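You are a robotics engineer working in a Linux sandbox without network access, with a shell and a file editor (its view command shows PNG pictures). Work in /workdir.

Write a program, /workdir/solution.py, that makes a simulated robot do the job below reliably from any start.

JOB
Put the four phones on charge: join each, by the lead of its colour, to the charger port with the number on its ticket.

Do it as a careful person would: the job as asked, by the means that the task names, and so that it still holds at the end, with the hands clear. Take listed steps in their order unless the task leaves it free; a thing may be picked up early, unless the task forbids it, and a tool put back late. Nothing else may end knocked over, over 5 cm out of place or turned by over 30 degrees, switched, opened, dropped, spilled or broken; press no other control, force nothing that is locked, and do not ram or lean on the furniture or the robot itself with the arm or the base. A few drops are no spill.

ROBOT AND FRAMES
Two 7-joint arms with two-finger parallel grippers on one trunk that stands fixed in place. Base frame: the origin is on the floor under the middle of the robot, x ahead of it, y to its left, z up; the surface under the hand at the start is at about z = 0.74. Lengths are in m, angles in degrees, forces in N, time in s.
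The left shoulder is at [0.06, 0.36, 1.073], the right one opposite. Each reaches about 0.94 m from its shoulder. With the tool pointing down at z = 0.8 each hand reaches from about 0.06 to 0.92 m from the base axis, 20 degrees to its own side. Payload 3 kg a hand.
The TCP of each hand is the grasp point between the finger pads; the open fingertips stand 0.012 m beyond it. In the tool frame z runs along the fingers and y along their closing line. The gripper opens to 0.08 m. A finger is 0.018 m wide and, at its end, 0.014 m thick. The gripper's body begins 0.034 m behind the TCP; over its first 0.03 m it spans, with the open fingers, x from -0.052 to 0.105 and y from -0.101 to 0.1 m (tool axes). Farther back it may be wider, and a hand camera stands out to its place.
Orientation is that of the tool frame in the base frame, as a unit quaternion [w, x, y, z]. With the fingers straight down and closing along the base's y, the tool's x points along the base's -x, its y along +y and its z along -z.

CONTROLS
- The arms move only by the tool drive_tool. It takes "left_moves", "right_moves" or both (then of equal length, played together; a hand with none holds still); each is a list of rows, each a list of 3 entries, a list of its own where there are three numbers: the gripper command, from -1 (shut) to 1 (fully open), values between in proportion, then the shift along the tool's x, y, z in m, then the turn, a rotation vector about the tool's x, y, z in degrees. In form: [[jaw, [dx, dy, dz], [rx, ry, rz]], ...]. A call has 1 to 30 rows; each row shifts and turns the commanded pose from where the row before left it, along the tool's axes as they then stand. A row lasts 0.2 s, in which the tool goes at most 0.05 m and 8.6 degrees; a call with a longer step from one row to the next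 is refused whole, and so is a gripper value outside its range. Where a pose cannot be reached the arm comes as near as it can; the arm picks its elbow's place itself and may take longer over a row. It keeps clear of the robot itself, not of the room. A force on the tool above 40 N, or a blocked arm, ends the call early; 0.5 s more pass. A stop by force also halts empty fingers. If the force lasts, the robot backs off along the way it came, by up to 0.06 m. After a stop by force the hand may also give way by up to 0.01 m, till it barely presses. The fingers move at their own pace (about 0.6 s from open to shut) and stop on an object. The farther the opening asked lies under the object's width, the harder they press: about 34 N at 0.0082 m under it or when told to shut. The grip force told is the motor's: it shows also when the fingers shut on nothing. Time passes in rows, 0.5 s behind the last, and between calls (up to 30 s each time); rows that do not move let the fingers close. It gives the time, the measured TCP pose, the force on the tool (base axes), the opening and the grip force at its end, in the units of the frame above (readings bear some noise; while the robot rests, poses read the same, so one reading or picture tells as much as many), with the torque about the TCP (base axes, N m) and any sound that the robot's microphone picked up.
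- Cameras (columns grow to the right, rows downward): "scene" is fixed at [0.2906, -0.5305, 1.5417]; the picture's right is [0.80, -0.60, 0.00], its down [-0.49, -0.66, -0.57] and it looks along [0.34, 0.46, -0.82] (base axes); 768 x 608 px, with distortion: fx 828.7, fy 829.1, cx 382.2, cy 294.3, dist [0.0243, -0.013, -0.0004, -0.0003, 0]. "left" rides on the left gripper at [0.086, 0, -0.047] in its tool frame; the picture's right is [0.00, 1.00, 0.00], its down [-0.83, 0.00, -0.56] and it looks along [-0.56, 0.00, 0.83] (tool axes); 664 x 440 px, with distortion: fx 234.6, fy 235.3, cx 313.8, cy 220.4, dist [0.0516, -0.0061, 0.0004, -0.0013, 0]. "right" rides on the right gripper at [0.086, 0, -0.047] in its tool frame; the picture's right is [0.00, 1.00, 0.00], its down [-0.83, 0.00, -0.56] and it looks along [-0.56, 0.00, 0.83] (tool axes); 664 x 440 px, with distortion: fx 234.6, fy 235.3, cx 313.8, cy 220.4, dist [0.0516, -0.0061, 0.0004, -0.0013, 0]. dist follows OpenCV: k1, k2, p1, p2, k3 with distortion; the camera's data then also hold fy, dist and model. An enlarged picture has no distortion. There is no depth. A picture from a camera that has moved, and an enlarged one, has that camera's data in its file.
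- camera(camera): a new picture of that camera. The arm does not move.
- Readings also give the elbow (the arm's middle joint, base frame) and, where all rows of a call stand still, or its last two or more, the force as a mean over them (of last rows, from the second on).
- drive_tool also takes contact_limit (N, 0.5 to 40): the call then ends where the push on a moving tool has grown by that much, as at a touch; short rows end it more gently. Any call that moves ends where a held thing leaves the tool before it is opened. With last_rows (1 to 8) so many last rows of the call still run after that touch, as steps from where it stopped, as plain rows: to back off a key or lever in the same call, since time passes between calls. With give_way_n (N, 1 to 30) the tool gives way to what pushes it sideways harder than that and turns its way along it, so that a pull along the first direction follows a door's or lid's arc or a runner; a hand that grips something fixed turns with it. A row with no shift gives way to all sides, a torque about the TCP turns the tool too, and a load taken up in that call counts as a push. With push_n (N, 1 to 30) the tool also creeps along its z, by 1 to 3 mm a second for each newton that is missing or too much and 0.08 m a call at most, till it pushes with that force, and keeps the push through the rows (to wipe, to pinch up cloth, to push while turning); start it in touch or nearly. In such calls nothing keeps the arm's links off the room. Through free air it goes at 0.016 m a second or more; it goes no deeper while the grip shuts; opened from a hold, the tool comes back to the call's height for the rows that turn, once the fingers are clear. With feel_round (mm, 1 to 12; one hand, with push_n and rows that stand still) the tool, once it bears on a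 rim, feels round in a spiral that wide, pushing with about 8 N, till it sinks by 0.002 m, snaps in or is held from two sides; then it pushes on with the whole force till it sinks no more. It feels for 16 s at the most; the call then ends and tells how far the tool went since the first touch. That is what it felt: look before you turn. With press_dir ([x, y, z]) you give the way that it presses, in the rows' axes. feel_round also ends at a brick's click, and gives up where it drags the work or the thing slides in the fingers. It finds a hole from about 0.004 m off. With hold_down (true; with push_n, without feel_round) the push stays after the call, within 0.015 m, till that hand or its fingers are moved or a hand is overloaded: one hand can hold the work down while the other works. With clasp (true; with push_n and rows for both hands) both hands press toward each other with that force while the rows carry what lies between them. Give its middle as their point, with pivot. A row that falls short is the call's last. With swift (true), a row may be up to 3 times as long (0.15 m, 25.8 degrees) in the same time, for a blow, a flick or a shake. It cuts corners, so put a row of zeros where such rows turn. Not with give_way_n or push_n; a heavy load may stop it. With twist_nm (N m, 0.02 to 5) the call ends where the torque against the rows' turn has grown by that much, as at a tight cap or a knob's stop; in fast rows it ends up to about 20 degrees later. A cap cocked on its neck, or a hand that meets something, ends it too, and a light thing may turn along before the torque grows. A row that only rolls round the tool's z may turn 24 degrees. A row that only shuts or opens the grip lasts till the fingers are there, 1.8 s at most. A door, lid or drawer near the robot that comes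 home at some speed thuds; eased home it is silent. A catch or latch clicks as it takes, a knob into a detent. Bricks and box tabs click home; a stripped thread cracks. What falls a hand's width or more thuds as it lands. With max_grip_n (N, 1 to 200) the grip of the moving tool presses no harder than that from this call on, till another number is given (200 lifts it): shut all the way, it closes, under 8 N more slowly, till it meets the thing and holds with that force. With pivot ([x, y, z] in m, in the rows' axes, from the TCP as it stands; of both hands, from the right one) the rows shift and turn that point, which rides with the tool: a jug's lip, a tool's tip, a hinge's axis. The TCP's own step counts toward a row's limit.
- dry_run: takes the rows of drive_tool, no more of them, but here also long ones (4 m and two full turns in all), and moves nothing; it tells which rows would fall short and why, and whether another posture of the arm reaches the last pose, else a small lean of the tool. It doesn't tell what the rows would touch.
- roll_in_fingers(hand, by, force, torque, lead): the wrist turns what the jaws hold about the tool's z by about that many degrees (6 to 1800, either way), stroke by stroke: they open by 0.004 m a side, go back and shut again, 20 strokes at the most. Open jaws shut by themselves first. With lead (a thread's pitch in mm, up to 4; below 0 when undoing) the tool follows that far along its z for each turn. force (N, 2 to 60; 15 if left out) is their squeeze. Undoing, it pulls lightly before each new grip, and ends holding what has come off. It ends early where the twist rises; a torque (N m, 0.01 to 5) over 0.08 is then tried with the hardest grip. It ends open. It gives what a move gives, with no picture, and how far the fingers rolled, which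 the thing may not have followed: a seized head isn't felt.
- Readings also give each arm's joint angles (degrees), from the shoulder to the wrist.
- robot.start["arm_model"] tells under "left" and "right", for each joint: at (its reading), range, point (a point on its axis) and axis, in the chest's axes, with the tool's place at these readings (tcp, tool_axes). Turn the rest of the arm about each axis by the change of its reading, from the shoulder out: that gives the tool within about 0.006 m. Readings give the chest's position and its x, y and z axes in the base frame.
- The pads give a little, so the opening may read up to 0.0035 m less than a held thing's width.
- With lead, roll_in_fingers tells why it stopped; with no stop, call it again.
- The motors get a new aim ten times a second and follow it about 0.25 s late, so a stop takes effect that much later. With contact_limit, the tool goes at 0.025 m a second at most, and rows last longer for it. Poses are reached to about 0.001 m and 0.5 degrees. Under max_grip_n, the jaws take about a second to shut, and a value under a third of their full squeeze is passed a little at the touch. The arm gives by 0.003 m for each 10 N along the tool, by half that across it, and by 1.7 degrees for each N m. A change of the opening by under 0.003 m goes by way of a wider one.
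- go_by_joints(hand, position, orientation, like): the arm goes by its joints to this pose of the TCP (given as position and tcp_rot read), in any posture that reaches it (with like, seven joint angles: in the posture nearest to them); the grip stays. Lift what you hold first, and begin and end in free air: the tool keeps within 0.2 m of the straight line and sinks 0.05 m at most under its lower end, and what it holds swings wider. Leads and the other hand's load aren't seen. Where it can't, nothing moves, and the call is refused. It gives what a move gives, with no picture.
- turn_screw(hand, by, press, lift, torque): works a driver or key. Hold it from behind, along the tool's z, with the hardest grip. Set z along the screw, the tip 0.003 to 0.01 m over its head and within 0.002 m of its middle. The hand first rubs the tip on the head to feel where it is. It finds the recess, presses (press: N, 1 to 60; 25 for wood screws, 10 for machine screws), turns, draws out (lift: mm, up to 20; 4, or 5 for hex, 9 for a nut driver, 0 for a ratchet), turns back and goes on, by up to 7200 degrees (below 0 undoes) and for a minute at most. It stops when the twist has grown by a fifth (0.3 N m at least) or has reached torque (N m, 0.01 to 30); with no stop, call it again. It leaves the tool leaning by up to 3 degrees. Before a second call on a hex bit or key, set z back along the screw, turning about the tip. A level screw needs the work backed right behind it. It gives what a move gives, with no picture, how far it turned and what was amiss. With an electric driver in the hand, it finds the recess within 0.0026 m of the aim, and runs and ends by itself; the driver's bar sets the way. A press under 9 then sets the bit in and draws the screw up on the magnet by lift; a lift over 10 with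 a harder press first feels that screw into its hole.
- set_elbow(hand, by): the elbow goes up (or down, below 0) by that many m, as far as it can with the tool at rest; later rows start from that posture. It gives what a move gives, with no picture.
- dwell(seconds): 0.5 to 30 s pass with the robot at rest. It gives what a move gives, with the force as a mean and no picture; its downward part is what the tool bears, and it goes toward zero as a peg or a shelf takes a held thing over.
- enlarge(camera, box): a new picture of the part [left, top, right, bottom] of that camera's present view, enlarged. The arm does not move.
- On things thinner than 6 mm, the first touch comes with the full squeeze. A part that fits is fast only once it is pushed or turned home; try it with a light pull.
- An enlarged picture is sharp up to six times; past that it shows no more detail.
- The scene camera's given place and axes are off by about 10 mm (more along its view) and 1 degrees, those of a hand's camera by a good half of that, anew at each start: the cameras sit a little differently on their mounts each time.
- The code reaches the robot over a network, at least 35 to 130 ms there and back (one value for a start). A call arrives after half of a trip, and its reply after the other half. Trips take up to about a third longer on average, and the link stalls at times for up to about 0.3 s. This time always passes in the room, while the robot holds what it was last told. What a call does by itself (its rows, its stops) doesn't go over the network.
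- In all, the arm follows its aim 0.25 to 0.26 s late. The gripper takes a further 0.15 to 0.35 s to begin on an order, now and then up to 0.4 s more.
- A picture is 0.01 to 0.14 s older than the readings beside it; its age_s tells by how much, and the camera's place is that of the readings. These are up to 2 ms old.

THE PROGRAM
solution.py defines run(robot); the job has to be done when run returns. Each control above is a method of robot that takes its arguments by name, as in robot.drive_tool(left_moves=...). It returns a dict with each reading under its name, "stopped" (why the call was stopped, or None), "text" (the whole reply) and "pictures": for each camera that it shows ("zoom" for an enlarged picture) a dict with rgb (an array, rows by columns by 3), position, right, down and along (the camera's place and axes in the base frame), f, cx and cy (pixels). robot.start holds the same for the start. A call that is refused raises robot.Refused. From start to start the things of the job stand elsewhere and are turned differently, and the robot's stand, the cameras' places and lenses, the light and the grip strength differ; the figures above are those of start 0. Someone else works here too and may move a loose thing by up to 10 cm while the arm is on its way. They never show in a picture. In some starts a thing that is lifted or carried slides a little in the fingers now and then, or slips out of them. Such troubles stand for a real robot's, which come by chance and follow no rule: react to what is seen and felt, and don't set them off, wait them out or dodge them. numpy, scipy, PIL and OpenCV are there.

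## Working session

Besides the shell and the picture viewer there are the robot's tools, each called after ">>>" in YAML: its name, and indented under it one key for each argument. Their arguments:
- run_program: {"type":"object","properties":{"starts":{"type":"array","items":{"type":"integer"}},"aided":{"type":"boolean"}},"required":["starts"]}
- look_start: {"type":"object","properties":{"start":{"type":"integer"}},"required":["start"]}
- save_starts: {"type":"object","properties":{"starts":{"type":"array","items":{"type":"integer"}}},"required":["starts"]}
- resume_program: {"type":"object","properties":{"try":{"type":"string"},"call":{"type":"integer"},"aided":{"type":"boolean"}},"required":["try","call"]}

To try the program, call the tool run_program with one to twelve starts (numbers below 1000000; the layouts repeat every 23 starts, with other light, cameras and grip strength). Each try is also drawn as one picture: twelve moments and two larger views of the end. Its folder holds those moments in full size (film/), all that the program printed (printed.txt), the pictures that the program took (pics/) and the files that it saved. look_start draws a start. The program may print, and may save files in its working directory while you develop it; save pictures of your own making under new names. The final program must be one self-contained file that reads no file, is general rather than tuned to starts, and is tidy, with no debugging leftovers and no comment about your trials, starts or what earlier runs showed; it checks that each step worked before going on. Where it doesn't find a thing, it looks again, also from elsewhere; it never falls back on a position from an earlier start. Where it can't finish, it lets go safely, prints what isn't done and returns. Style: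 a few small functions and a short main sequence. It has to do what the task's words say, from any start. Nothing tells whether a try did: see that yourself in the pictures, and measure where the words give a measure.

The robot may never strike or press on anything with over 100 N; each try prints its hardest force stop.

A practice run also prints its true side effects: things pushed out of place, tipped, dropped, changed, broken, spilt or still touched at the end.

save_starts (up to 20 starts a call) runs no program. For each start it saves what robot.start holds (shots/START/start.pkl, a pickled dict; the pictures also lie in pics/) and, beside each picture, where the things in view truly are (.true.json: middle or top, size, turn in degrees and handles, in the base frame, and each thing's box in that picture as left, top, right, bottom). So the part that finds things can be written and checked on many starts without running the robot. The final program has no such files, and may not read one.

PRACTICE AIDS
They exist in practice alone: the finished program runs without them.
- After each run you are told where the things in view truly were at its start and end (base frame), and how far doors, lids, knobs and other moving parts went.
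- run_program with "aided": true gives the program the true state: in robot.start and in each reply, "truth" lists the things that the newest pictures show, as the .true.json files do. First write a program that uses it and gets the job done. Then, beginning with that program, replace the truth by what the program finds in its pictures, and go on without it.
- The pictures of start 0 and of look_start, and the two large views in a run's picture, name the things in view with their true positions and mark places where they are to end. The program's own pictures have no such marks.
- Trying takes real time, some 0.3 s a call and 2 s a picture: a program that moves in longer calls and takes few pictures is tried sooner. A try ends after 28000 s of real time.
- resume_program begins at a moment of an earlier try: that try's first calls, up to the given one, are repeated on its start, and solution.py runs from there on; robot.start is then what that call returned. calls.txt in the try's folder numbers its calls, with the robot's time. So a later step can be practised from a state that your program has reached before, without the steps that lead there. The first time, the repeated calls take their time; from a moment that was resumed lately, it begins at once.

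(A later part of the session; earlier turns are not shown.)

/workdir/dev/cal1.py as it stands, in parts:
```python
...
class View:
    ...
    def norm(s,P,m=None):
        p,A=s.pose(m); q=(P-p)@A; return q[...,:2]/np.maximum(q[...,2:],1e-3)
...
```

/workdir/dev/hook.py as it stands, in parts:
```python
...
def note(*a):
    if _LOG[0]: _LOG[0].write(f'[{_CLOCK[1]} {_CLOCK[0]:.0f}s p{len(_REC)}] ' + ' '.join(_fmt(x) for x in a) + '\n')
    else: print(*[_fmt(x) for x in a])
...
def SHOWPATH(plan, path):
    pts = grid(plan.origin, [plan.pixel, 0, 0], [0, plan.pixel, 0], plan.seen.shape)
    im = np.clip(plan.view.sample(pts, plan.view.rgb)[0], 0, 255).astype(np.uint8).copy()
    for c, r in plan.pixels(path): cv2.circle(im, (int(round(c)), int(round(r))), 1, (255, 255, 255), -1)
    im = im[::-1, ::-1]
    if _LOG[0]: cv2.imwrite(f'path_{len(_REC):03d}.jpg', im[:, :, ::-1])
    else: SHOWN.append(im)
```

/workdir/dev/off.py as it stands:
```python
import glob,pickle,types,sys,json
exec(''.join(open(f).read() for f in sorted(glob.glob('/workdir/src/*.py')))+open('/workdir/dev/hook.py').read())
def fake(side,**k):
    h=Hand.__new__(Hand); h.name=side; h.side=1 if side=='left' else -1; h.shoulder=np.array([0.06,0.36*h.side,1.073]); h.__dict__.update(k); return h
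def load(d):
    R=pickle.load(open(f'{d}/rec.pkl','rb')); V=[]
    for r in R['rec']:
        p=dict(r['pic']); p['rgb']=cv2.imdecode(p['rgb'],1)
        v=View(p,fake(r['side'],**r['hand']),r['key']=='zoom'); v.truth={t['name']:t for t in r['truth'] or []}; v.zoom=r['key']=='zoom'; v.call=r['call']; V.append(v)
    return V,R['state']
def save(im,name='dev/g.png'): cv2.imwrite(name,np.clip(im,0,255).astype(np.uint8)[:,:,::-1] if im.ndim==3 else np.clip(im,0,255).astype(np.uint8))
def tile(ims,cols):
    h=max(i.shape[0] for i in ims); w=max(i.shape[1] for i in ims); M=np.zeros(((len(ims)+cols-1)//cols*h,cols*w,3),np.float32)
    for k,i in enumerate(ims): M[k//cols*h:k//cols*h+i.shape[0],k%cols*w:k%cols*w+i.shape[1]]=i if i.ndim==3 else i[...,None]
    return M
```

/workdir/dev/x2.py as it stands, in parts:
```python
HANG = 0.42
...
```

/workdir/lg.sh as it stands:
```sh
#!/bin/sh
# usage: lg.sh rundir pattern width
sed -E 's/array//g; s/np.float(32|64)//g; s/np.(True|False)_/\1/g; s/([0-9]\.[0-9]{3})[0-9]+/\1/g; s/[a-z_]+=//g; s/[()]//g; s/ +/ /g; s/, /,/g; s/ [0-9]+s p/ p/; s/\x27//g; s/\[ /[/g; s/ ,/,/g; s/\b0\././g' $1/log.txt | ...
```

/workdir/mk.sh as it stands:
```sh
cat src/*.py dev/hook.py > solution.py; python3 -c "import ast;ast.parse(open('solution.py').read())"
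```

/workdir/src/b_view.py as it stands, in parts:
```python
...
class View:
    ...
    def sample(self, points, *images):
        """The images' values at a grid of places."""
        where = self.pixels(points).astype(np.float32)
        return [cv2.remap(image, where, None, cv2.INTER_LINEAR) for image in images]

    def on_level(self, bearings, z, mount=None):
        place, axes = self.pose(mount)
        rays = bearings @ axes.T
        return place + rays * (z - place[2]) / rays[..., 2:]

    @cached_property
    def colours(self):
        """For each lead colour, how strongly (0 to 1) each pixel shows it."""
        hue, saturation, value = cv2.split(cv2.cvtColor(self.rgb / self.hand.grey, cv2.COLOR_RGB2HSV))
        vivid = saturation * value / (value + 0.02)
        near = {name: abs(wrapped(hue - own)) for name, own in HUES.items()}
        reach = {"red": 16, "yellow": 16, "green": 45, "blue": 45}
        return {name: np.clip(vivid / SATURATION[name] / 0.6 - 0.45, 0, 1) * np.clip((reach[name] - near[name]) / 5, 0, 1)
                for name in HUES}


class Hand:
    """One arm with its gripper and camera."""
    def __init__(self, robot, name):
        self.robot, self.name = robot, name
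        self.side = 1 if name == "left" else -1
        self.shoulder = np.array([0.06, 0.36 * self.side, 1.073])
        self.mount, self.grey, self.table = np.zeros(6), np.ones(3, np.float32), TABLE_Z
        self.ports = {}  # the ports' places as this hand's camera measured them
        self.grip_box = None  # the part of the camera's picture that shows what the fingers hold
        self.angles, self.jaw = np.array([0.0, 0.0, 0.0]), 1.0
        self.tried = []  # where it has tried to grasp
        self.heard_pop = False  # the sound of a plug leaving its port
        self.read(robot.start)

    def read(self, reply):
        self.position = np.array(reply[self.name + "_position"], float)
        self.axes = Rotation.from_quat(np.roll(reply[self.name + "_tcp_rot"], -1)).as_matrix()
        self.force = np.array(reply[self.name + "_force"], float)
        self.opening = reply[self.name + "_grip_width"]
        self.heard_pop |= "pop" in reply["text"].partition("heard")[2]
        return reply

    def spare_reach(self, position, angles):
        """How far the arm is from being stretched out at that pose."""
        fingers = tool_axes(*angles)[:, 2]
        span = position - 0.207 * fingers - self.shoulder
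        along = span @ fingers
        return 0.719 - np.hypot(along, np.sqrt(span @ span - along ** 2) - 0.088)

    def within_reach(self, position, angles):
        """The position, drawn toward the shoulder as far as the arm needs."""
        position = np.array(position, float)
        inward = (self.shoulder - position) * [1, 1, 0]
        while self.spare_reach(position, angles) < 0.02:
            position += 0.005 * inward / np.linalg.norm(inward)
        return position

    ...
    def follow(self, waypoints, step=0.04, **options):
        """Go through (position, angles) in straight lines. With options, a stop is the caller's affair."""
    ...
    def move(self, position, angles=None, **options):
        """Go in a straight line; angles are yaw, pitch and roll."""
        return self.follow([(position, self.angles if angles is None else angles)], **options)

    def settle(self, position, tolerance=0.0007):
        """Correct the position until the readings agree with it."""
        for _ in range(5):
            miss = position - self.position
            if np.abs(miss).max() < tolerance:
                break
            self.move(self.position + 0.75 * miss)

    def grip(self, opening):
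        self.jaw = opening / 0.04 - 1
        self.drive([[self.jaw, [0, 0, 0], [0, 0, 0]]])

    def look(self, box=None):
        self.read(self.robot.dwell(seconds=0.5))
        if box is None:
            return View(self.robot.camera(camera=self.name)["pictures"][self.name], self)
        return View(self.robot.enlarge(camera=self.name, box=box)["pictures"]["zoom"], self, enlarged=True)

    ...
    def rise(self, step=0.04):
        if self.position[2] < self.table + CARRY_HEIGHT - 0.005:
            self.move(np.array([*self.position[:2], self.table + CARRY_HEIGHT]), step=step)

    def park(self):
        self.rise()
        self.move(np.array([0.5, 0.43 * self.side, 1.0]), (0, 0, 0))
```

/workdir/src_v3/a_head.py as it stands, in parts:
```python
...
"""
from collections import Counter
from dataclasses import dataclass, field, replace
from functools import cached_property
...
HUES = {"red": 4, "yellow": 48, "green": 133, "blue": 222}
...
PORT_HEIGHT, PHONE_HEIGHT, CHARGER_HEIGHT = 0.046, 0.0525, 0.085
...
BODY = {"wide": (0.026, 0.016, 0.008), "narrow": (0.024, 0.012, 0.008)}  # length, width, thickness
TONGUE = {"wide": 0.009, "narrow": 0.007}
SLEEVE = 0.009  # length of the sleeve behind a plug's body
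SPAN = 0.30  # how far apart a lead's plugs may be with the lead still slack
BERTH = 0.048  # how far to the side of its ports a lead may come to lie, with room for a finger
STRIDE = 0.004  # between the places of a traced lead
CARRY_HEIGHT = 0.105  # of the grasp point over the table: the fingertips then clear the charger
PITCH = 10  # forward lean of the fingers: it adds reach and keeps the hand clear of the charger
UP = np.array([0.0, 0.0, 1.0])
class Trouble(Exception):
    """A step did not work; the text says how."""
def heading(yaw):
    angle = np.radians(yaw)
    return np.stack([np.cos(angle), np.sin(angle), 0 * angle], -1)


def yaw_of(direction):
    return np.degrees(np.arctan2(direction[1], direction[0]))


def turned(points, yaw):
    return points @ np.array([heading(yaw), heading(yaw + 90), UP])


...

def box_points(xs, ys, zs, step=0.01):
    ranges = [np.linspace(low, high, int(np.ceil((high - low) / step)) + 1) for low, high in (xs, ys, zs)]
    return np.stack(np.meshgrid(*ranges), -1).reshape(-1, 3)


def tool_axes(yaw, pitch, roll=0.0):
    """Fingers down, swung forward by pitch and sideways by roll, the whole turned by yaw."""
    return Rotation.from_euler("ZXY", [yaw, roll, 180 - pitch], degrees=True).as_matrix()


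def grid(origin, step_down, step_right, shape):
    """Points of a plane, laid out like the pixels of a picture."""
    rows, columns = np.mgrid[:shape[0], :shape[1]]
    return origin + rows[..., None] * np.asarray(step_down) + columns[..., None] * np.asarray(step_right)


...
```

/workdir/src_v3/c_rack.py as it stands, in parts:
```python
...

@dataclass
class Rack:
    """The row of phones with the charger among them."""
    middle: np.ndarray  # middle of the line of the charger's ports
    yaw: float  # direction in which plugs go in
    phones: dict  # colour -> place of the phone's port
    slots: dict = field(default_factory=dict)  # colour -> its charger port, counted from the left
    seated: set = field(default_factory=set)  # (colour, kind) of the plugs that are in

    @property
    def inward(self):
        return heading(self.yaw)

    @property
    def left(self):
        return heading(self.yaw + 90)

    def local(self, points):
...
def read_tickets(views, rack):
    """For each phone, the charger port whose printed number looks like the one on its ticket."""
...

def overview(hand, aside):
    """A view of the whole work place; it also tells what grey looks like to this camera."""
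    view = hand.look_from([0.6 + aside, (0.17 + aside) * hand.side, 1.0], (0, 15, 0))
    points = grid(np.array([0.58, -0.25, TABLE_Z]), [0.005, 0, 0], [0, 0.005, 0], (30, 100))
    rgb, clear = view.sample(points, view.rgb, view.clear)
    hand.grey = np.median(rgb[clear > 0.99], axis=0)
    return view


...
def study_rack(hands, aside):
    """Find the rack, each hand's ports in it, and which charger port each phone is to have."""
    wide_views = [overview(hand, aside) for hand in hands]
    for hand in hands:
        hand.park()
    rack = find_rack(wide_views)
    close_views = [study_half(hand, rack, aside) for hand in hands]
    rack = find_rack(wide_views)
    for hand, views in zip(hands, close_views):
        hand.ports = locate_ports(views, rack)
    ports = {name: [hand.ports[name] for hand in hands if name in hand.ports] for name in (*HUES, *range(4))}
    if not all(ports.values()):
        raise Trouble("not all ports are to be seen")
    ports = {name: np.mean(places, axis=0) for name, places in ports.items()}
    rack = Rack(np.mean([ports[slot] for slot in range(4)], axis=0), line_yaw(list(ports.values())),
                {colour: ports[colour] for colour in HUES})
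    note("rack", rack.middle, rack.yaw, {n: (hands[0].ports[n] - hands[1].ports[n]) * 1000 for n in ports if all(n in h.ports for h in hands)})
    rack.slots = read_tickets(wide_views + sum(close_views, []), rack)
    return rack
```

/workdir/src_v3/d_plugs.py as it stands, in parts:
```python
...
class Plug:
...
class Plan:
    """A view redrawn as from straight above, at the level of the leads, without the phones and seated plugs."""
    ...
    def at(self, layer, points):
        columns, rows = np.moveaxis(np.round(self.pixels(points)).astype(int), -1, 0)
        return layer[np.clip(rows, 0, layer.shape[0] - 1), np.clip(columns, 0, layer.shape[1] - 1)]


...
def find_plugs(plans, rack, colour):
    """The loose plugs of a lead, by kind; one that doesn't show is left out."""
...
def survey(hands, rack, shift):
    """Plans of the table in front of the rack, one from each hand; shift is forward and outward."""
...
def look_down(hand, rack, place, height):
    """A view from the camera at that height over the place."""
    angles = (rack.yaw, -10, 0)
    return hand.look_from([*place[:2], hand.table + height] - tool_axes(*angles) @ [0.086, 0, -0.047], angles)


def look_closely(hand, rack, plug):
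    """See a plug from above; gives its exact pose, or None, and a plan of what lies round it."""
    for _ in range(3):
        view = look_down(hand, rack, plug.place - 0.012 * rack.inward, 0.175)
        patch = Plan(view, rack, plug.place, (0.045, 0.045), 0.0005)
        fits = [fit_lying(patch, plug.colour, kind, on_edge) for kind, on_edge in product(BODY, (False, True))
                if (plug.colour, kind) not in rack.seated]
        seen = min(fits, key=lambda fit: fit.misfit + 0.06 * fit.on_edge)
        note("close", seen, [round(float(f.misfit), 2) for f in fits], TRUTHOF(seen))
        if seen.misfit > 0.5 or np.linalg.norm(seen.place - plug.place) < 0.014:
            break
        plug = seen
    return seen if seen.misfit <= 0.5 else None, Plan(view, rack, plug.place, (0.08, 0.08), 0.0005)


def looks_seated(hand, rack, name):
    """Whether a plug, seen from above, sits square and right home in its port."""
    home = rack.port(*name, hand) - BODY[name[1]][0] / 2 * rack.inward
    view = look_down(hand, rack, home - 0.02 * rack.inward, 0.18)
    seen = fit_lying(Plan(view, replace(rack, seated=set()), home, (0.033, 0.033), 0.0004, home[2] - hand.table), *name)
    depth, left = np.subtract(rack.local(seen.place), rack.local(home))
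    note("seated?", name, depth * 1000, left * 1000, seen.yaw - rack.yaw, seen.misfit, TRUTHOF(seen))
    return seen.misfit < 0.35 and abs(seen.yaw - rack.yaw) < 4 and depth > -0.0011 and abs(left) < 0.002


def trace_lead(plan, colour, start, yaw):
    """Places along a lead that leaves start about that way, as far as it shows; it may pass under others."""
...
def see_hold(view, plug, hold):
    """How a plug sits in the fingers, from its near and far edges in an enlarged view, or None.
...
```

```bash
cd /workdir && cp -r src src_v3b && python - <<'E'
import re
def sub(f, a, b, n=1):
    s=open(f).read(); assert s.count(a)>=1, (f,a); open(f,'w').write(s.replace(a,b) if n==0 else s.replace(a,b,n))
f='src/a_head.py'
sub(f,'''SPAN = 0.30  # how far apart a lead's plugs may be with the lead still slack
''','''HANG = 0.42  # how far a lead that is held by one plug hangs down
SPAN = 0.30  # how far apart a lead's plugs may be with the lead still slack
''')
sub(f,'from collections import Counter\n','')
sub(f,'''def box_points(''','''def distance(a, b):
    return np.linalg.norm(np.subtract(a, b), axis=-1)


def other_kind(kind):
    return "wide" if kind == "narrow" else "narrow"


def box_points(''')
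f='src/b_view.py'
sub(f,'''        self.read(robot.start)

''','''        self.read(robot.start)
        self.first_joints = self.joints

''')
sub(f,'''        self.opening = reply[self.name + "_grip_width"]
''','''        self.opening, self.joints = reply[self.name + "_grip_width"], list(reply[self.name + "_joint angles"])
''')
sub(f,'''np.sqrt(span @ span - along ** 2) - 0.088)''','''np.linalg.norm(np.cross(span, fingers), axis=-1) - 0.088)''')
sub(f,'''    def park(self):
        self.rise()
        self.move(np.array([0.5, 0.43 * self.side, 1.0]), (0, 0, 0))
''','''    def park(self):
        """Go out of the other arm's way, and unwind the shoulder if it has wandered."""
        self.rise()
        self.move(np.array([0.58, 0.46 * self.side, 1.0]), (0, 0, 0))
        if abs(self.joints[0] - self.first_joints[0]) > 35:
            note("unwind", self.joints)
            self.read(self.robot.go_by_joints(hand=self.name, position=self.position.tolist(), orientation=[0, 0, 1, 0],
                                              like=self.first_joints))
            note("unwound", self.joints)
''')
f='src/c_rack.py'
sub(f,'''    seated: set = field(default_factory=set)  # (colour, kind) of the plugs that are in
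''','''    seated: set = field(default_factory=set)  # (colour, kind) of the plugs that are in
    edge: float = None  # depth of the table's front edge
''')
sub(f,'''def overview(hand, aside):''','''def table_edge(hand, rack):
    """The depth at which the brightness takes a step all along the rack."""
    depths = np.arange(-0.3, -0.14, 0.002)
    corner = rack.middle + depths[0] * rack.inward - (PORT_HEIGHT * UP + (0.15 - 0.2 * hand.side) * rack.left)
    points = grid(corner, 0.002 * rack.inward, 0.003 * rack.left, (len(depths), 100))
    view = look_down(hand, rack, points[35, 50], 0.25)
    hand.park()
    profile = np.median(np.log(view.sample(points, view.rgb + 20)[0]), axis=1)
    return depths[2 + np.linalg.norm(profile[4:] - profile[:-4], axis=1).argmax()]


def overview(hand, aside):''')
sub(f,'''    rack.slots = read_tickets(wide_views + sum(close_views, []), rack)
''','''    rack.slots = read_tickets(wide_views + sum(close_views, []), rack)
    rack.edge = table_edge(hands[0], rack)
    note("edge", rack.edge)
''')
f='src/d_plugs.py'
sub(f,'''    @cached_property
    def bulky(self):
        """Where something broader than a lead lies."""
        disc = cv2.getStructuringElement(cv2.MORPH_ELLIPSE, (2 * round(0.0036 / self.pixel) + 1,) * 2)
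        return cv2.morphologyEx(self.clutter, cv2.MORPH_OPEN, disc)

''','')
sub(f,'depth > -0.0011','depth > -0.0006')
sub(f,'''    return seen if seen.misfit <= 0.5 else None, Plan''','''    return seen if seen.misfit <= 0.5 else None, Plan''')
E
cat > src/e_act.py <<'E'
# ---------------------------------------------------------------- choosing a grasp

@dataclass
class Grasp:
    position: np.ndarray
    angles: tuple
    opening: float  # of the jaws on the way down
    widths: tuple  # the least and the most that they should read when shut
    yaw: float  # the way from the fingers to the plug's tongue
    ahead: float  # how far that way the plug's middle is
    hold: np.ndarray = None  # how the plug will sit in the fingers, if it can go into its port that way
    cost: float = 0.0


HAND_BODY = np.vstack([box_points((-0.021, 0.021), (-0.101, 0.101), (-0.044, -0.034)),
                       box_points((-0.053, -0.03), (-0.02, 0.02), (-0.06, -0.052)),
                       box_points((0.076, 0.108), (-0.014, 0.014), (-0.06, -0.04))])


def hand_is_clear(hand, rack, position, angles, opening, margin=0.003):
    """Whether the arm reaches the pose, with hand and fingers clear of the table and the rack."""
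    fingers = [box_points((-0.009, 0.009), (-opening / 2 - out, opening / 2 + out), (z, z))
               for out, z in ((0.014, 0.012), (0.017, -0.01), (0.026, -0.03))]
    points = position + np.vstack([HAND_BODY, *fingers]) @ tool_axes(*angles).T
    below = rack.height(points, margin)
    return (hand.spare_reach(position, angles) > 0.012
            and np.all(points[:, 2] - hand.table >= np.where(below > 0, below + 0.002, -0.001)))


def wrist_yaw(hand, position, yaw):
    """That direction as the angle to which the wrist can turn, or None."""
    inward = -hand.side * (yaw - yaw_of(position - hand.shoulder))
    turn = (inward + 97) % 360 - 97
    return yaw - hand.side * (turn - inward) if turn < 190 else None


def clutter_at(plan, others, spot, yaw, inner, opening):
    """Square millimetres of leads under the fingers, and of other leads between them."""
    def area(layer, ys):
        points = box_points((-0.01, 0.01), ys, (0, 0), 0.001)
        points = turned(np.vstack([points, points * [1, -1, 1]]), yaw) + [*spot[:2], plan.origin[2]]
        return np.sum(plan.at(layer, points) > 0.5)

    under = inner, opening / 2 + 0.015
    return max(0, area(plan.clutter, under) + area(others, (0, inner)) - 3) + area(~plan.seen, under) / 100


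def fingertips_down(hand, spot, angles, gap):
    """The grasp point's place at which the fingertips stand at spot, gap above the table."""
    axes = tool_axes(*angles)
    return np.array([*spot[:2], hand.table + gap + 0.009 * abs(axes[2, 0])]) - 0.012 * axes[:, 2]


def seated_pose(hand, rack, name, hold):
    """The hand's position and angles when the plug, held like that, is in its port."""
    angles = (rack.yaw, hold[2], 0)
    middle = rack.port(*name, hand) - BODY[name[1]][0] / 2 * rack.inward
    return middle - tool_axes(*angles) @ [hold[0], 0, hold[1]], angles


def can_insert(hand, rack, name, hold):
    pose = seated_pose(hand, rack, name, hold)
    return -5 < hold[2] < 32 and hand_is_clear(hand, rack, *pose, BODY[name[1]][1], margin=0.0005)


def body_grasps(hand, rack, plug, plan, tolerated):
    """Ways to take a plug by its body, with no more clutter in the fingers' way than is tolerated."""
    width, others = BODY[plug.kind][1], plan.others(plug.colour)
    for turn, back in product((0, 12, -12, 24, -24, 180, 165, 195), (0.003, 0, 0.006, 0.009)):
        spot, skew = plug.place - back * heading(plug.yaw), abs(np.sin(np.radians(turn)))
        yaw, opening = wrist_yaw(hand, spot, plug.yaw + turn), width + 0.007 + 0.03 * skew
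        clutter = clutter_at(plan, others, spot, plug.yaw + turn, width / 2 + 0.002 + 0.014 * skew, opening)
        if yaw is None or int(clutter) > tolerated:
            continue
        for pitch in (PITCH, 17, 3):
            angles = (yaw, pitch, 0)
            position = fingertips_down(hand, spot, angles, 0.0008)
            if hand_is_clear(hand, rack, position, angles, opening):
                x, _, z = (plug.place - position) @ tool_axes(*angles)
                hold, backward = np.array([x, z, pitch]), abs(turn) > 90
                fit = not backward and can_insert(hand, rack, plug.name, hold)
                cost = 2 * clutter + 30 * skew + 15 * (backward + (not fit)) + abs(pitch - PITCH) / 3 + 800 * abs(back - 0.003)
                yield Grasp(position, angles, opening, (width - 0.003, width + 0.0008), yaw - 180 * backward, back,
                            hold if fit else None, cost)


def lead_grasps(hand, rack, colour, plan, path, unseen, tolerated):
    """Ways to take a lead along a path that starts that unseen length behind a plug's middle."""
    others = plan.others(colour)
    for k in range(4, len(path) - 2):
        spot, along, ahead = path[k], yaw_of(path[k - 2] - path[k + 2]), unseen + k * STRIDE
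        clutter = clutter_at(plan, others, spot, along, 0.005, 0.015)
        if int(clutter) > tolerated or rack.local(spot)[0] < rack.edge + 0.01:
            continue
        for turn, pitch in product((0, 180), (0, PITCH, 20)):
            angles = (wrist_yaw(hand, spot, along + turn), pitch, 0)
            position = fingertips_down(hand, spot, (along + turn, pitch, 0), 0.0002)
            if angles[0] is not None and hand_is_clear(hand, rack, position, angles, 0.015):
                cost = 36 + 150 * ahead + turn / 30 + pitch / 2 + 2 * clutter
                yield Grasp(position, angles, 0.015, (0.001, 0.0056 if ahead > 0.036 else 0.008), angles[0] - turn, ahead, None, cost)


def choose(hand, grasps):
    """The best grasp, or None; one near to an earlier try counts as worse."""
    return min(grasps, key=lambda grasp: grasp.cost + 12 * sum(distance(grasp.position, place) < 0.009 for place in hand.tried),
               default=None)


# ---------------------------------------------------------------- choosing places on the table

def reach_at(hand, rack, places):
    return hand.spare_reach(places + 0.01 * UP, (rack.yaw, PITCH, 0))


def reach_to_port(hand, rack, name):
    return reach_at(hand, rack, rack.port(*name) - 0.018 * rack.inward)


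def is_served(hands, rack, name, spots):
    """For each spot, whether one hand can take a plug from there to its port."""
    return np.any([(reach_at(hand, rack, spots) > 0.04) & (reach_to_port(hand, rack, name) > 0.018) for hand in hands], axis=0)


def table_spots(hand, rack):
    """Places before and beside the rack, and how far each is from it."""
    half_width = max(abs(rack.local(port)[1]) for port in rack.phones.values()) + 0.055
    local = box_points((rack.edge + 0.04, -0.03), (-half_width - 0.15, half_width + 0.15), (0, 0))
    gaps = np.hypot(local[:, 0], np.maximum(abs(local[:, 1]) - half_width, 0))
    return turned(local, rack.yaw) + [*rack.middle[:2], hand.table + 0.004], gaps


def room_at(plans, rack, spots, lifted=None):
    """How far each spot is from the table's edge and from the leads, but for the lifted one."""
    bare = [((plan.others(lifted) < 0.5) & plan.seen).astype(np.uint8) for plan in plans]
    rooms = [plan.pixel * plan.at(cv2.distanceTransform(mask, cv2.DIST_L2, 3), spots) for plan, mask in zip(plans, bare)]
    nearest = np.argmin([distance(spots, plan.eye) for plan in plans], axis=0)
    return np.minimum(np.choose(nearest, rooms), rack.local(spots)[0] - rack.edge)


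def plan_layout(hands, rack, plans, hand, name, insertable):
    """Cost and places for a lifted lead: where its free plug is to land, and the held one (None: in its port)."""
    other = name[0], other_kind(name[1])
    port, other_port = rack.port(*name), rack.port(*other)
    onward = np.sign((other_port - port) @ rack.left) * rack.left
    spots, gaps = table_spots(hand, rack)
    room, reach = room_at(plans, rack, spots, name[0]), reach_at(hand, rack, spots)
    landing = (-np.minimum(room, gaps - 0.055).clip(max=0.06) + 0.01 * distance(spots, other_port)
               + 0.05 * ~is_served(hands, rack, other, spots) + (reach < -0.02))
    laying = (-np.minimum(room, gaps - 0.035).clip(max=0.04) + 0.01 * distance(spots, port) + (reach < 0.04)
              + 0.05 * ~is_served(hands, rack, name, spots) + 0.2 * (distance(spots, other_port) - SPAN).clip(min=0)
              + 0.2 * ((spots - other_port) @ onward + 0.04).clip(min=0))
    ends = np.vstack([port - 0.11 * rack.inward, spots])
    direct = -0.048 if insertable and reach_to_port(hand, rack, name) > 0.018 else np.inf
    longest = np.append(SPAN - 0.06, np.full(len(spots), SPAN + 0.02))
    chords = spots[:, None] - ends
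    costs = (landing[:, None] + np.append(direct, laying) + 0.3 * (0.15 - chords @ onward).clip(min=0)
             + (np.linalg.norm(chords, axis=2) - longest).clip(min=0))
    spot, end = np.unravel_index(costs.argmin(), costs.shape)
    note("layout", name, hand.name, costs.min() * 1000, np.round(np.array(rack.local(spots[spot])) * 1000), room[spot] * 1000, end and np.round(np.array(rack.local(ends[end])) * 1000), room[end - 1] * 1000)
    return costs.min(), spots[spot], ends[end] if end else None


def free_spot(hands, rack, plans, hand, plug, partner, beyond=None):
    """A bare place for a held plug: on the way to its port, or else beyond a line across the table."""
    spots, gaps = table_spots(hand, rack)
    costs = (-np.minimum(room_at(plans, rack, spots), gaps - 0.035).clip(max=0.04) + 0.03 * distance(spots, plug.place)
             + (reach_at(hand, rack, spots) < 0.04) + 0.3 * (distance(spots, partner) - SPAN).clip(min=0))
    if beyond is None:
        costs += 0.05 * ~is_served(hands, rack, plug.name, spots) + 0.05 * distance(spots, rack.port(*plug.name))
    else:
        costs += ((beyond - rack.local(spots)[1]) * np.sign(beyond - rack.local(plug.place)[1])).clip(min=0)
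    note("lay", np.round(np.array(rack.local(spots[costs.argmin()])) * 1000))
    return spots[costs.argmin()]


# ---------------------------------------------------------------- handling plugs

def come_down(hand, position, angles, opening):
    """Lower the fingers to a position, from straight above."""
    hand.jaw = opening / 0.04 - 1
    hand.move(np.array([*position[:2], hand.table + CARRY_HEIGHT]), angles)
    for height, tolerance in ((0.03, 0.002), (0.011, 0.0008)):
        hand.move(position + height * UP, step=0.02)
        hand.settle(position + height * UP, tolerance)
    reply = hand.move(position, step=0.003, contact_limit=5)
    note("down", (hand.position - position) * 1000, hand.force, bool(reply["stopped"]))
    if (reply["stopped"] or hand.force[2] > 3) and hand.position[2] > position[2] + 0.002:
        raise Trouble("the fingers came down on something")
    if hand.force[2] > 2.5:
        hand.move(hand.position + 0.0003 * hand.force[2] * UP)


def take(hand, grasp):
    """Shut the fingers on a plug or a lead, and make sure of it by their opening."""
    if grasp is None:
        raise Trouble("the fingers can't get at the plug or its lead")
    note("grasp", hand.name, round(grasp.cost), np.round(grasp.angles), "ahead", grasp.ahead * 1000, grasp.hold is not None)
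    hand.tried.append(grasp.position)
    come_down(hand, grasp.position, grasp.angles, grasp.opening)
    hand.grip(0)
    note("gripped", hand.opening, hand.force)
    if not grasp.widths[0] < hand.opening < grasp.widths[1]:
        hand.move(hand.position + 0.002 * UP)
        hand.grip(max(grasp.opening, hand.opening + 0.004))
        raise Trouble("the fingers shut on something other than expected")


def let_go(hand):
    hand.grip(min(0.08, hand.opening + 0.007))
    hand.rise(step=0.012)


def carry(hand, waypoints, step=0.02):
    """Move what is held through the waypoints, and make sure that it is still there."""
    held = hand.opening
    hand.follow(waypoints, step=step)
    if hand.opening < max(0.001, held - 0.003):
        raise Trouble("the plug slipped out of the fingers")


def carry_to(hand, rack, position, angles):
    """Take what is held to a place in front of the rack, going round the rack's ends."""
    too_near = rack.local(hand.position)[0] + 0.07
    round_about = too_near > 0.01 and distance(position, hand.position) > 0.1
    carry(hand, [(hand.position - too_near * rack.inward, hand.angles)] * int(round_about) + [(position, angles)])


def hanging_pose(hand, place, height, grasp):
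    """The pose from which a held lead hangs down over a place; it leaves the fingers sideways."""
    yaw = yaw_of(place - hand.shoulder)
    for pitch in (40, 55, 70):
        offset = 0.058 * np.cos(np.radians(pitch)) * heading(yaw + grasp.yaw - grasp.angles[0])
        position, angles = np.array([*(place + offset)[:2], hand.table + height]), np.array([yaw, pitch, 0])
        if hand.spare_reach(position, angles) > 0.02:
            break
    return hand.within_reach(position, angles), angles


def bow(start, end, bulge, length):
    """Places on a curve of that length, bowed out the way of bulge, and the part of it that each has behind it."""
    t = np.linspace(0, 1, 13)[:, None]
    for size in np.arange(0, 1, 0.02):
        places = start + (end - start) * t * t * (3 - 2 * t) + size * t * (1 - t) * bulge
        lengths = np.append(0, np.cumsum(distance(places[1:, :2], places[:-1, :2])))
        if lengths[-1] >= length:
            break
    return places, lengths / lengths[-1]


def lay_out(hand, rack, grasp, landing, end):
    """Lift a lead clear of all others and lay it on top of them, from the landing place to over the end."""
    length, here = HANG - grasp.ahead, rack.middle - 0.12 * rack.inward + rack.local(hand.position)[1] * rack.left
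    first_places = bow(landing, end, -rack.inward, length - CARRY_HEIGHT)[0][[0, 2]]
    touch = landing + 0.022 * heading(yaw_of(first_places[0] - first_places[1]))
    carry(hand, [hanging_pose(hand, place, length + 0.1, grasp) for place in (here, touch)], step=0.017)
    hand.read(hand.robot.dwell(seconds=3))
    top, angles = hanging_pose(hand, touch, length, grasp)
    places, parts = bow(top, np.array([*end[:2], hand.table + CARRY_HEIGHT]), -rack.inward, length - CARRY_HEIGHT)
    places[:, 2] = top[2] + parts * (CARRY_HEIGHT - length)
    carry(hand, list(zip(places, angles + parts[:, None] * ([rack.yaw, PITCH, 0] - angles))), step=0.015)


def set_down(hand, position):
    hand.move(position + 0.008 * UP, step=0.015)
    hand.move(position, step=0.002, contact_limit=5)
    let_go(hand)


def lay_down(hand, rack, spot, grasp):
    """Lay the held plug at spot, turned toward the rack as far as the wrist allows."""
    for yaw in sorted(rack.yaw + np.arange(-180, 180, 15), key=lambda yaw: abs(yaw - rack.yaw)):
        fingers = spot - min(grasp.ahead, 0.04) * heading(yaw)
        angles = (wrist_yaw(hand, fingers, yaw + grasp.angles[0] - grasp.yaw), grasp.angles[1], 0)
        if angles[0] is not None and hand_is_clear(hand, rack, position := fingertips_down(hand, fingers, angles, 0.002),
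                                                   angles, grasp.opening):
            trail = min(0.03, grasp.ahead) * heading(yaw)
            carry_to(hand, rack, np.array([*(position + trail)[:2], hand.table + CARRY_HEIGHT]), angles)
            return set_down(hand, position)
    raise Trouble("the hand has no room to lay the plug down")


def measure_hold(hand, rack, plug, hold):
    """How the plug sits in the fingers, seen against the table in front of its port; None if it doesn't show."""
    angles, port = (rack.yaw, -18, 0), rack.port(*plug.name)
    for aside in (0, 0.025, -0.025):
        place = port - 0.11 * rack.inward + aside * rack.left + 0.035 * UP
        carry_to(hand, rack, hand.within_reach(place, angles), angles)
        seen = see_hold(hand.look(hand.grip_box), plug, hold)
        if seen is not None:
            return seen
    return None


def push_home(hand, rack, plug, hold, aim):
    """Line the plug up with its port, aim to the left and up from there, and push; whether it snapped in."""
    home, angles = seated_pose(hand, rack, plug.name, hold)
    ready = home - (TONGUE[plug.kind] + 0.005) * rack.inward + aim[0] * rack.left + aim[1] * UP
    above = ready + 0.035 * UP - 0.003 * rack.inward
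    carry_to(hand, rack, above, angles)
    hand.settle(above, 0.002)
    hand.move(ready, step=0.015)
    hand.settle(ready, 0.0006)
    before = hand.position - home
    reply = hand.move(hand.position + (TONGUE[plug.kind] + 0.014) * rack.inward, step=0.002, contact_limit=18)
    note("push", plug.name, before * 1000, (hand.position - home) * 1000, "snap" in reply["text"], hand.force)
    if "snap" in reply["text"]:
        return True
    carry(hand, [(ready, angles), (above, angles)], step=0.007)
    return False


def insert(hand, rack, plug, hold):
    """Put the held plug into its port; whether that worked. If not, it is still held."""
    for aim in ((0, 0.0007), (0, 0.002), (0, -0.001), (0.0017, 0.0007), (-0.0017, 0.0007)):
        hold = measure_hold(hand, rack, plug, hold)
        if hold is None or not can_insert(hand, rack, plug.name, hold):
            return False
        if push_home(hand, rack, plug, hold, aim):
            rack.seated.add(plug.name)
            let_go(hand)
            return True
    return False


def take_at_port(hand, rack, name):
    """Shut the fingers on a plug in its port. From here on it no longer counts as seated."""
    rack.seated.discard(name)
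    width, hold = BODY[name[1]][1], np.array([-0.004, 0.01, PITCH])
    grasp = Grasp(*seated_pose(hand, rack, name, hold), 0.025 if name[1] == "wide" else 0.04,
                  (width - 0.003, width + 0.002), rack.yaw, 0.003, hold)
    take(hand, grasp)
    return grasp


def press_again(hand, rack, name):
    """Press a plug that has come loose in its port home again."""
    grasp = take_at_port(hand, rack, name)
    hand.move(grasp.position + 0.012 * rack.inward, step=0.002, contact_limit=18)
    note("pressed", name, hand.opening, (hand.position - grasp.position) * 1000)
    rack.seated.add(name)
    let_go(hand)


def come_free(hand, rack):
    """After a trouble: set down whatever the hand holds, in front of the rack, and lift the hand."""
    if hand.jaw == -1:
        hand.read(hand.robot.dwell(seconds=1))
        if hand.opening > 0.001:
            depth, left = rack.local(hand.position)
            spot = rack.middle + np.clip(depth, rack.edge + 0.06, -0.11) * rack.inward + left * rack.left
            angles = (hand.angles[0], PITCH, 0)
            position = hand.within_reach(fingertips_down(hand, spot, angles, 0.003), angles)
            hand.move(np.array([*position[:2], hand.position[2] + 0.005]), angles, step=0.015)
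            set_down(hand, position)
        else:
            let_go(hand)
    hand.rise()


E
cat > src/z_main.py <<'E'
# ---------------------------------------------------------------- the job

@dataclass
class Lead:
    colour: str
    plugs: dict = field(default_factory=dict)  # by kind, the loose plugs that the last survey showed
    laid_out: bool = False  # whether it has been lifted clear of the others and laid on top of them
    tries: int = 0  # rounds since it last got on
    rounds: int = 0  # rounds in all
    cleared: int = 0  # how often another lead's plug was moved out of its way

    def seated(self, rack):
        return [(self.colour, kind) for kind in BODY if (self.colour, kind) in rack.seated]

    def partner_place(self, rack, plug):
        """Where the other end is; one that doesn't show is taken to lie beside this one."""
        kind = other_kind(plug.kind)
        return rack.port(self.colour, kind) if self.seated(rack) else self.plugs.get(kind, plug).place


def hand_for(hands, rack, plug):
    """The hand that best takes a plug to its port, or else the one that best reaches the plug."""
    def ease(hand):
        awkward = wrist_yaw(hand, plug.place, plug.yaw) is None
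        both = min(reach_to_port(hand, rack, plug.name), reach_at(hand, rack, plug.place))
        return (1, both - 0.1 * awkward) if both > 0.018 else (0, reach_at(hand, rack, plug.place))

    return max(hands, key=ease)


def call_up(hands, hand):
    """The hand, with the other one out of its way."""
    hands[hand is hands[0]].park()
    return hand


def pick_up(hands, rack, sought, tries):
    """Look closely at a plug and lift it by its body, or else by the lead just behind it."""
    hand, tolerated = call_up(hands, hand_for(hands, rack, sought)), 2 + 2 * max(0, tries - 4)
    plug, plan = look_closely(hand, rack, sought)
    if plug is None and tries == 0:
        raise Trouble(f"the {sought.kind} {sought.colour} plug is not where it was")
    grasps = list(body_grasps(hand, rack, plug, plan, tolerated)) if plug and not plug.on_edge else []
    plug = plug or sought
    path = trace_lead(plan, plug.colour, plug.place - 0.012 * heading(plug.yaw), plug.yaw + 180)[:18]
    SHOWPATH(plan, path)
    grasp = choose(hand, grasps + list(lead_grasps(hand, rack, plug.colour, plan, path, 0.012, tolerated)))
    take(hand, grasp)
    hand.rise(step=0.015)
    return hand, plug, grasp


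def pick_up_anywhere(hands, rack, plans, lead):
    """Lift a lead whose plugs can't be had, by the piece of it that lies most in the clear."""
    spots = table_spots(hands[0], rack)[0]
    near = np.any([plan.at(cv2.dilate(plan.colours[lead.colour], np.ones((11, 11))), spots) > 0.9 for plan in plans], axis=0)
    if not near.any():
        raise Trouble(f"the {lead.colour} lead is not to be seen")
    spot = spots[near][room_at(plans, rack, spots[near], lead.colour).argmax()]
    hand = call_up(hands, max(hands, key=lambda hand: reach_at(hand, rack, spot)))
    plan = Plan(look_down(hand, rack, spot, 0.19), rack, spot, (0.12, 0.12), 0.0006)
    paths = [trace_lead(plan, lead.colour, spot, yaw) for yaw in range(0, 360, 60)]
    grasp = choose(hand, [grasp for path in paths for grasp in lead_grasps(hand, rack, lead.colour, plan, path, 0.08, lead.tries)])
    take(hand, grasp)
    hand.rise(step=0.015)
    return hand, Plug(lead.colour, "narrow", spot, grasp.yaw), grasp


def unplug(hands, rack, name):
    hand = call_up(hands, max(hands, key=lambda hand: reach_to_port(hand, rack, name)))
    grasp = take_at_port(hand, rack, name)
    carry(hand, [(grasp.position - 0.02 * rack.inward, grasp.angles)], step=0.003)
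    hand.rise(step=0.015)
    return hand, Plug(*name, rack.port(*name), rack.yaw), grasp


def start_lead(hands, rack, plans, lead):
    """Take a lead by one end and lay it out afresh; that end goes into its port if this hand can put it there."""
    def cost(plug):
        return plan_layout(hands, rack, plans, hand_for(hands, rack, plug), plug.name, True)[0]

    plugs, lead.laid_out = sorted(lead.plugs.values(), key=cost), False
    if lead.seated(rack):
        hand, plug, grasp = unplug(hands, rack, lead.seated(rack)[0])
    elif lead.tries % 5 < 4 and (plugs or lead.tries < 2):
        if not plugs:
            raise Trouble(f"no {lead.colour} plug is to be seen")
        hand, plug, grasp = pick_up(hands, rack, plugs[lead.tries % 5 // 2 % len(plugs)], lead.tries)
    else:
        hand, plug, grasp = pick_up_anywhere(hands, rack, plans, lead)
    _, landing, end = plan_layout(hands, rack, plans, hand, plug.name, grasp.hold is not None)
    lay_out(hand, rack, grasp, landing, rack.port(*plug.name) - 0.11 * rack.inward if end is None else end)
    lead.laid_out, lead.tries = grasp.ahead < 0.08, -1
    if end is not None:
        lay_down(hand, rack, end, grasp)
    elif not insert(hand, rack, plug, grasp.hold):
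        lay_down(hand, rack, free_spot(hands, rack, plans, hand, plug, landing), grasp)


def go_on(hands, rack, plans, lead):
    """Put a plug of a laid out lead into its port, or lay it where it can be taken better."""
    if not lead.plugs:
        raise Trouble(f"no loose {lead.colour} plug is to be seen")
    sought = min(lead.plugs.values(), key=lambda plug: distance(rack.port(*plug.name), lead.partner_place(rack, plug)))
    hand, plug, grasp = pick_up(hands, rack, sought, lead.tries)
    if grasp.hold is not None and insert(hand, rack, plug, grasp.hold):
        lead.tries = -1
    else:
        lay_down(hand, rack, free_spot(hands, rack, plans, hand, plug, lead.partner_place(rack, plug)), grasp)


def farthest_plug(rack, lead):
    return max(lead.plugs.values(), key=lambda plug: distance(plug.place, rack.port(*plug.name)))


def way_out(rack, plug, colour):
    """How far to the left a plug has to go so that the lead of that colour won't come to lie on it."""
    right, left = sorted(rack.local(rack.port(colour, kind))[1] for kind in BODY)
    now = rack.local(plug.place)[1]
    return max(0.0, left + BERTH - now) if now > (right + left) / 2 else min(0.0, right - BERTH - now)


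def lead_order(rack, leads):
    """The order in which the fewest plugs are in the way of a lead, or under its path."""
    def cost(first, later):
        if not (first.plugs and later.plugs):
            return 0.0
        plug = farthest_plug(rack, first)
        start, goal = rack.local(np.array([plug.place, rack.port(*plug.name)]))[1]
        return sum(abs(way_out(rack, other, first.colour)) + 0.2 * (min(start, goal) < rack.local(other.place)[1] < max(start, goal))
                   for other in later.plugs.values())

    return list(min(permutations(leads), key=lambda order: sum(cost(*pair) for pair in combinations(order, 2))))


def clear_berth(hands, rack, plans, lead, leads):
    """Move aside a plug by which another lead is to be started, if this lead would cover it; whether there was one."""
    for other in leads:
        if other is not lead and other.plugs and not other.laid_out and lead.cleared < 3:
            sought = farthest_plug(rack, other)
            way = way_out(rack, sought, lead.colour)
            if way:
                lead.cleared, lead.tries = lead.cleared + 1, -1
                hand, plug, grasp = pick_up(hands, rack, sought, 0)
                beyond = rack.local(sought.place)[1] + way + 0.03 * np.sign(way)
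                lay_down(hand, rack, free_spot(hands, rack, plans, hand, plug, other.partner_place(rack, plug), beyond), grasp)
                return True
    return False


def work_on(hands, rack, plans, lead, leads):
    """One round of work on a lead. Where going on doesn't help, it is started anew."""
    in_sight = lead.seated(rack) or len(lead.plugs) == 2
    if lead.laid_out and in_sight and lead.tries < 4:
        go_on(hands, rack, plans, lead)
    elif lead.laid_out or not clear_berth(hands, rack, plans, lead, leads):
        start_lead(hands, rack, plans, lead)


def check_seated(hands, rack):
    """Look at each plug in its port, and press home those that may not be; one that is gone is struck off."""
    for name in sorted(rack.seated, key=lambda name: rack.port(*name)[1]):
        hand = call_up(hands, max(hands, key=lambda hand: reach_to_port(hand, rack, name)))
        if not looks_seated(hand, rack, name):
            press_again(hand, rack, name)
    for hand in hands:
        hand.heard_pop = False


def retreat(robot, hands, rack):
    """Let go of whatever is held, and take both hands away from the rack."""
    for hand in sorted(hands, key=lambda hand: hand.position[2]):
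        for _ in range(2):
            try:
                if rack:
                    come_free(hand, rack)
                hand.park()
                break
            except (Trouble, robot.Refused) as trouble:
                note("TROUBLE in retreat", trouble)
                hand.jaw = min(1.0, (hand.opening + 0.007) / 0.04 - 1)


def connect_leads(robot, hands, rack):
    """Work on the leads until all plugs are in their ports, or nothing helps any more."""
    shifts = [(0, 0), (-0.04, 0.05), (0.03, -0.08), (-0.08, -0.03), (0.02, 0.12)]
    leads, lead = [Lead(colour) for colour in HUES], None
    for _ in range(70):
        try:
            if len(rack.seated) == 8 or any(hand.heard_pop for hand in hands):
                check_seated(hands, rack)
            todo = [lead for lead in leads if len(lead.seated(rack)) < 2]
            if all(lead.rounds >= 30 for lead in todo):
                return
            plans = survey(hands, rack, shifts[max(lead.tries for lead in todo) % len(shifts)])
            for each in leads:
                each.plugs = find_plugs(plans, rack, each.colour) if each in todo else {}
            if lead is None:
                leads = todo = lead_order(rack, leads)
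            lead = min(todo, key=lambda lead: lead.rounds // 15)
            note("== survey", lead.colour, lead.tries, [(p.kind, np.round(np.array(rack.local(p.place)) * 1000), round(p.yaw), round(float(p.misfit), 2)) for p in lead.plugs.values()])
            work_on(hands, rack, plans, lead, leads)
        except (Trouble, robot.Refused) as trouble:
            note("TROUBLE", trouble)
            retreat(robot, hands, rack)
        if lead:
            lead.tries, lead.rounds = lead.tries + 1, lead.rounds + 1


def find_work(robot, hands):
    """The rack with all that is to be known of it, from other viewpoints if need be; or None."""
    for aside in (0, 0.03, -0.03, 0.015):
        try:
            return study_rack(hands, aside)
        except (Trouble, robot.Refused) as trouble:
            note("TROUBLE", trouble)
            retreat(robot, hands, None)
    return None


def run(robot):
    hands = [Hand(robot, "left"), Hand(robot, "right")]
    rack = find_work(robot, hands)
    if rack is None:
        print("Nothing is plugged in: the phones, the charger or the tickets could not be made out.")
        return
    _STATE["rack"] = dict(rack.__dict__); _STATE["ports"] = [h.ports for h in hands]
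    connect_leads(robot, hands, rack)
    retreat(robot, hands, rack)
    note("END", len(rack.seated), set(product(HUES, BODY)) - rack.seated)
    for colour, kind in sorted(set(product(HUES, BODY)) - rack.seated):
        print(f"Not done: the {kind} {colour} plug is not in its port.")
E
sed -i 's/^@dataclass\nclass Lead/@dataclass(eq=False)\nclass Lead/' src/z_main.py
python - <<'E'
s=open('/workdir/src/z_main.py').read().replace('@dataclass\nclass Lead','@dataclass(eq=False)\nclass Lead'); open('/workdir/src/z_main.py','w').write(s)
s=open('/workdir/src/d_plugs.py').read().replace('Plan(view, rack, plug.place, (0.08, 0.08), 0.0005)','Plan(view, rack, plug.place, (0.11, 0.11), 0.0005)'); open('/workdir/src/d_plugs.py','w').write(s)
E
sh mk.sh; python -V; cat > dev/t20.py <<'E'
exec(open('/workdir/dev/off.py').read())
import time
for d,sets in (('016_start0',[((1,2),[]),((27,28),['red','green']),((40,41),['red','green','blue'])]),('016_start1',[((1,2),[]),((14,15),['red'])])):
    V,S=load('/workdir/runs/'+d)
    for idx,done in sets:
        rack=Rack(**S['rack']); rack.seated={(c,k) for c in done for k in BODY}; rack.edge=-0.226
        vs=sorted([V[i-1] for i in idx],key=lambda v:-v.hand.side); hands=[v.hand for v in vs]
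        for h,p in zip(hands,S['ports']): h.ports=p
        plans=[Plan(v,rack,v.hand.position+[0.03,0,0],(0.2,0.34),0.001) for v in vs]
        leads=[Lead(c,find_plugs(plans,rack,c)) for c in HUES if c not in done]
        print(d,idx,[l.colour for l in lead_order(rack,leads)])
        for l in leads:
            for p in l.plugs.values():
                t=time.time(); plan_layout(hands,rack,plans,hand_for(hands,rack,p),p.name,True)
print(time.time()-t)
E
python dev/t20.py
```

```text
Python 3.13.15Traceback (most recent call last):
  File "/workdir/dev/t20.py", line 4, in <module>
    V,S=load('/workdir/runs/'+d)
        ~~~~^^^^^^^^^^^^^^^^^^^^
  File "<string>", line 9, in load
TypeError: __main__.fake() argument after ** must be a mapping, not NoneType
```

```bash
cd /workdir && sed -i "s/^        p=dict(r\['pic'\]); /        if not r['hand']: V.append(None); continue\n        p=dict(r['pic']); /" dev/off.py && python dev/t20.py
```

```text
016_start0 (1, 2) ['red', 'green', 'yellow', 'blue']
layout ('red', 'wide') left -106.7 [-118. 204.] 61.82 0 88.82
layout ('red', 'narrow') left -106.7 [-118. 35.] 67.01 0 88.82
layout ('yellow', 'wide') right -96.6 [-118. 45.] 60.18 [-147. -114.] 41.89
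layout ('yellow', 'narrow') right -95.93 [-147. -253.] 60.65 [-79. 55.] 40.69
layout ('green', 'wide') right -97.6 [-108. -343.] 63.89 [-79. -55.] 92.18
layout ('green', 'narrow') right -106.7 [-118. -55.] 76.02 0 88.82
layout ('blue', 'wide') left -84.05 [-137. 25.] 60.36 [-137. 174.] 37.93
layout ('blue', 'narrow') left -95.27 [-147. 313.] 63.42 [-79. 5.] 55.73
016_start0 (27, 28) ['yellow', 'blue']
layout ('yellow', 'wide') right -106.6 [-118. 204.] 61.41 0 87.86
layout ('yellow', 'narrow') right -92.29 [-157. -303.] 59.21 [-176. 15.] 46.67
layout ('blue', 'wide') left -84.72 [-166. -35.] 49.53 [-157. 114.] 48.58
layout ('blue', 'narrow') left -96.68 [-157. 154.] 63.71 [-79. -75.] 39.71
016_start0 (40, 41) ['yellow']
layout ('yellow', 'wide') right -106.6 [-118. 214.] 68.47 0 90.73
layout ('yellow', 'narrow') right -93.16 [-157. -303.] 60.17 [-166. 15.] 42.43
016_start1 (1, 2) ['red', 'green', 'yellow', 'blue']
layout ('red', 'wide') right -97.04 [-157. 363.] 63.64 [-79. 55.] 99.13
layout ('red', 'narrow') left -106.8 [-118. 15.] 65.73 0 98.37
layout ('yellow', 'wide') right -91.75 [-157. 363.] 63.64 [-137. 65.] 36.14
layout ('yellow', 'narrow') right -92.08 [-118. -234.] 64.07 [-137. 75.] 36.16
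layout ('green', 'wide') right -97.43 [ -88. -383.] 60.72 [-79. -65.] 70.79
layout ('green', 'narrow') right -106.7 [-118. -75.] 64.06 0 99.32
layout ('blue', 'wide') left -87.25 [-176. -124.] 41.07 0 98.37
layout ('blue', 'narrow') right -96.49 [-118. 224.] 65.46 [-79. -35.] 45.05
016_start1 (14, 15) ['green', 'blue', 'yellow']
layout ('yellow', 'wide') right -96.93 [-118. 313.] 62.79 [-79. 15.] 43.4
layout ('yellow', 'narrow') right -96.18 [-118. -234.] 63.94 [-79. 45.] 41.07
layout ('green', 'wide') right -97.43 [ -88. -383.] 60.31 [-79. -65.] 73.03
layout ('green', 'narrow') right -106.7 [-118. -55.] 60.33 0 100.3
layout ('blue', 'wide') left -87.32 [-166. -124.] 41.04 0 99.32
layout ('blue', 'narrow') right -96.64 [-157. 164.] 60.31 [-79. -35.] 44.38
0.16035032272338867
```

```bash
cd /workdir && python - <<'E'
s=open('src/e_act.py').read()
a='''    landing = (-np.minimum(room, gaps - 0.055).clip(max=0.06) + 0.01 * distance(spots, other_port)
               + 0.05 * ~is_served(hands, rack, other, spots) + (reach < -0.02))'''
b='''    landing = (-np.minimum(room, gaps - 0.05).clip(max=0.065) + 0.02 * distance(spots, other_port)
               + 0.05 * ~is_served(hands, rack, other, spots) + 0.5 * (0.01 - reach).clip(min=0))'''
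assert a in s; open('src/e_act.py','w').write(s.replace(a,b))
E
sh mk.sh; cat > sm.sh <<'E'
#!/bin/sh
# short story of a run: sm.sh rundir [fromcall] [tocall]
./lg.sh $1 "survey|TROUBLE|TEXT|STOP|push|END|grasp|lay|pressed|unw|CRASH" 170 | awk -F'[[ ]' -v a=${2:-0} -v b=${3:-9999} '$2>=a && $2<=b' | sed -E 's/== survey/==/; s/ ahead 3 / /; s/\.([] ,])/\1/g; s/narrow/n/g; s/wide/w/g; s/the fingers //; s/grasp (.)[a-z]* /\1 /; s/push ([a-z]+,.) .*(True|False).*/PUSH \2/; s/layout [a-z]+,(.) [a-z]+ [-0-9.]+ /L\1 /; s/([0-9]{2})\.[0-9]+/\1/g; s/ True//; s/,0\]/]/' | awk '/==/{printf "\n%s", $0; k=0; next}{sub(/^\[[0-9]+ p[0-9]+\] /,""); if ($0 ~ /^L[nw] / && !k) next; k=1; printf " | %s", $0}' | cut -c1-230; echo
E
```

```text
(no output)
```

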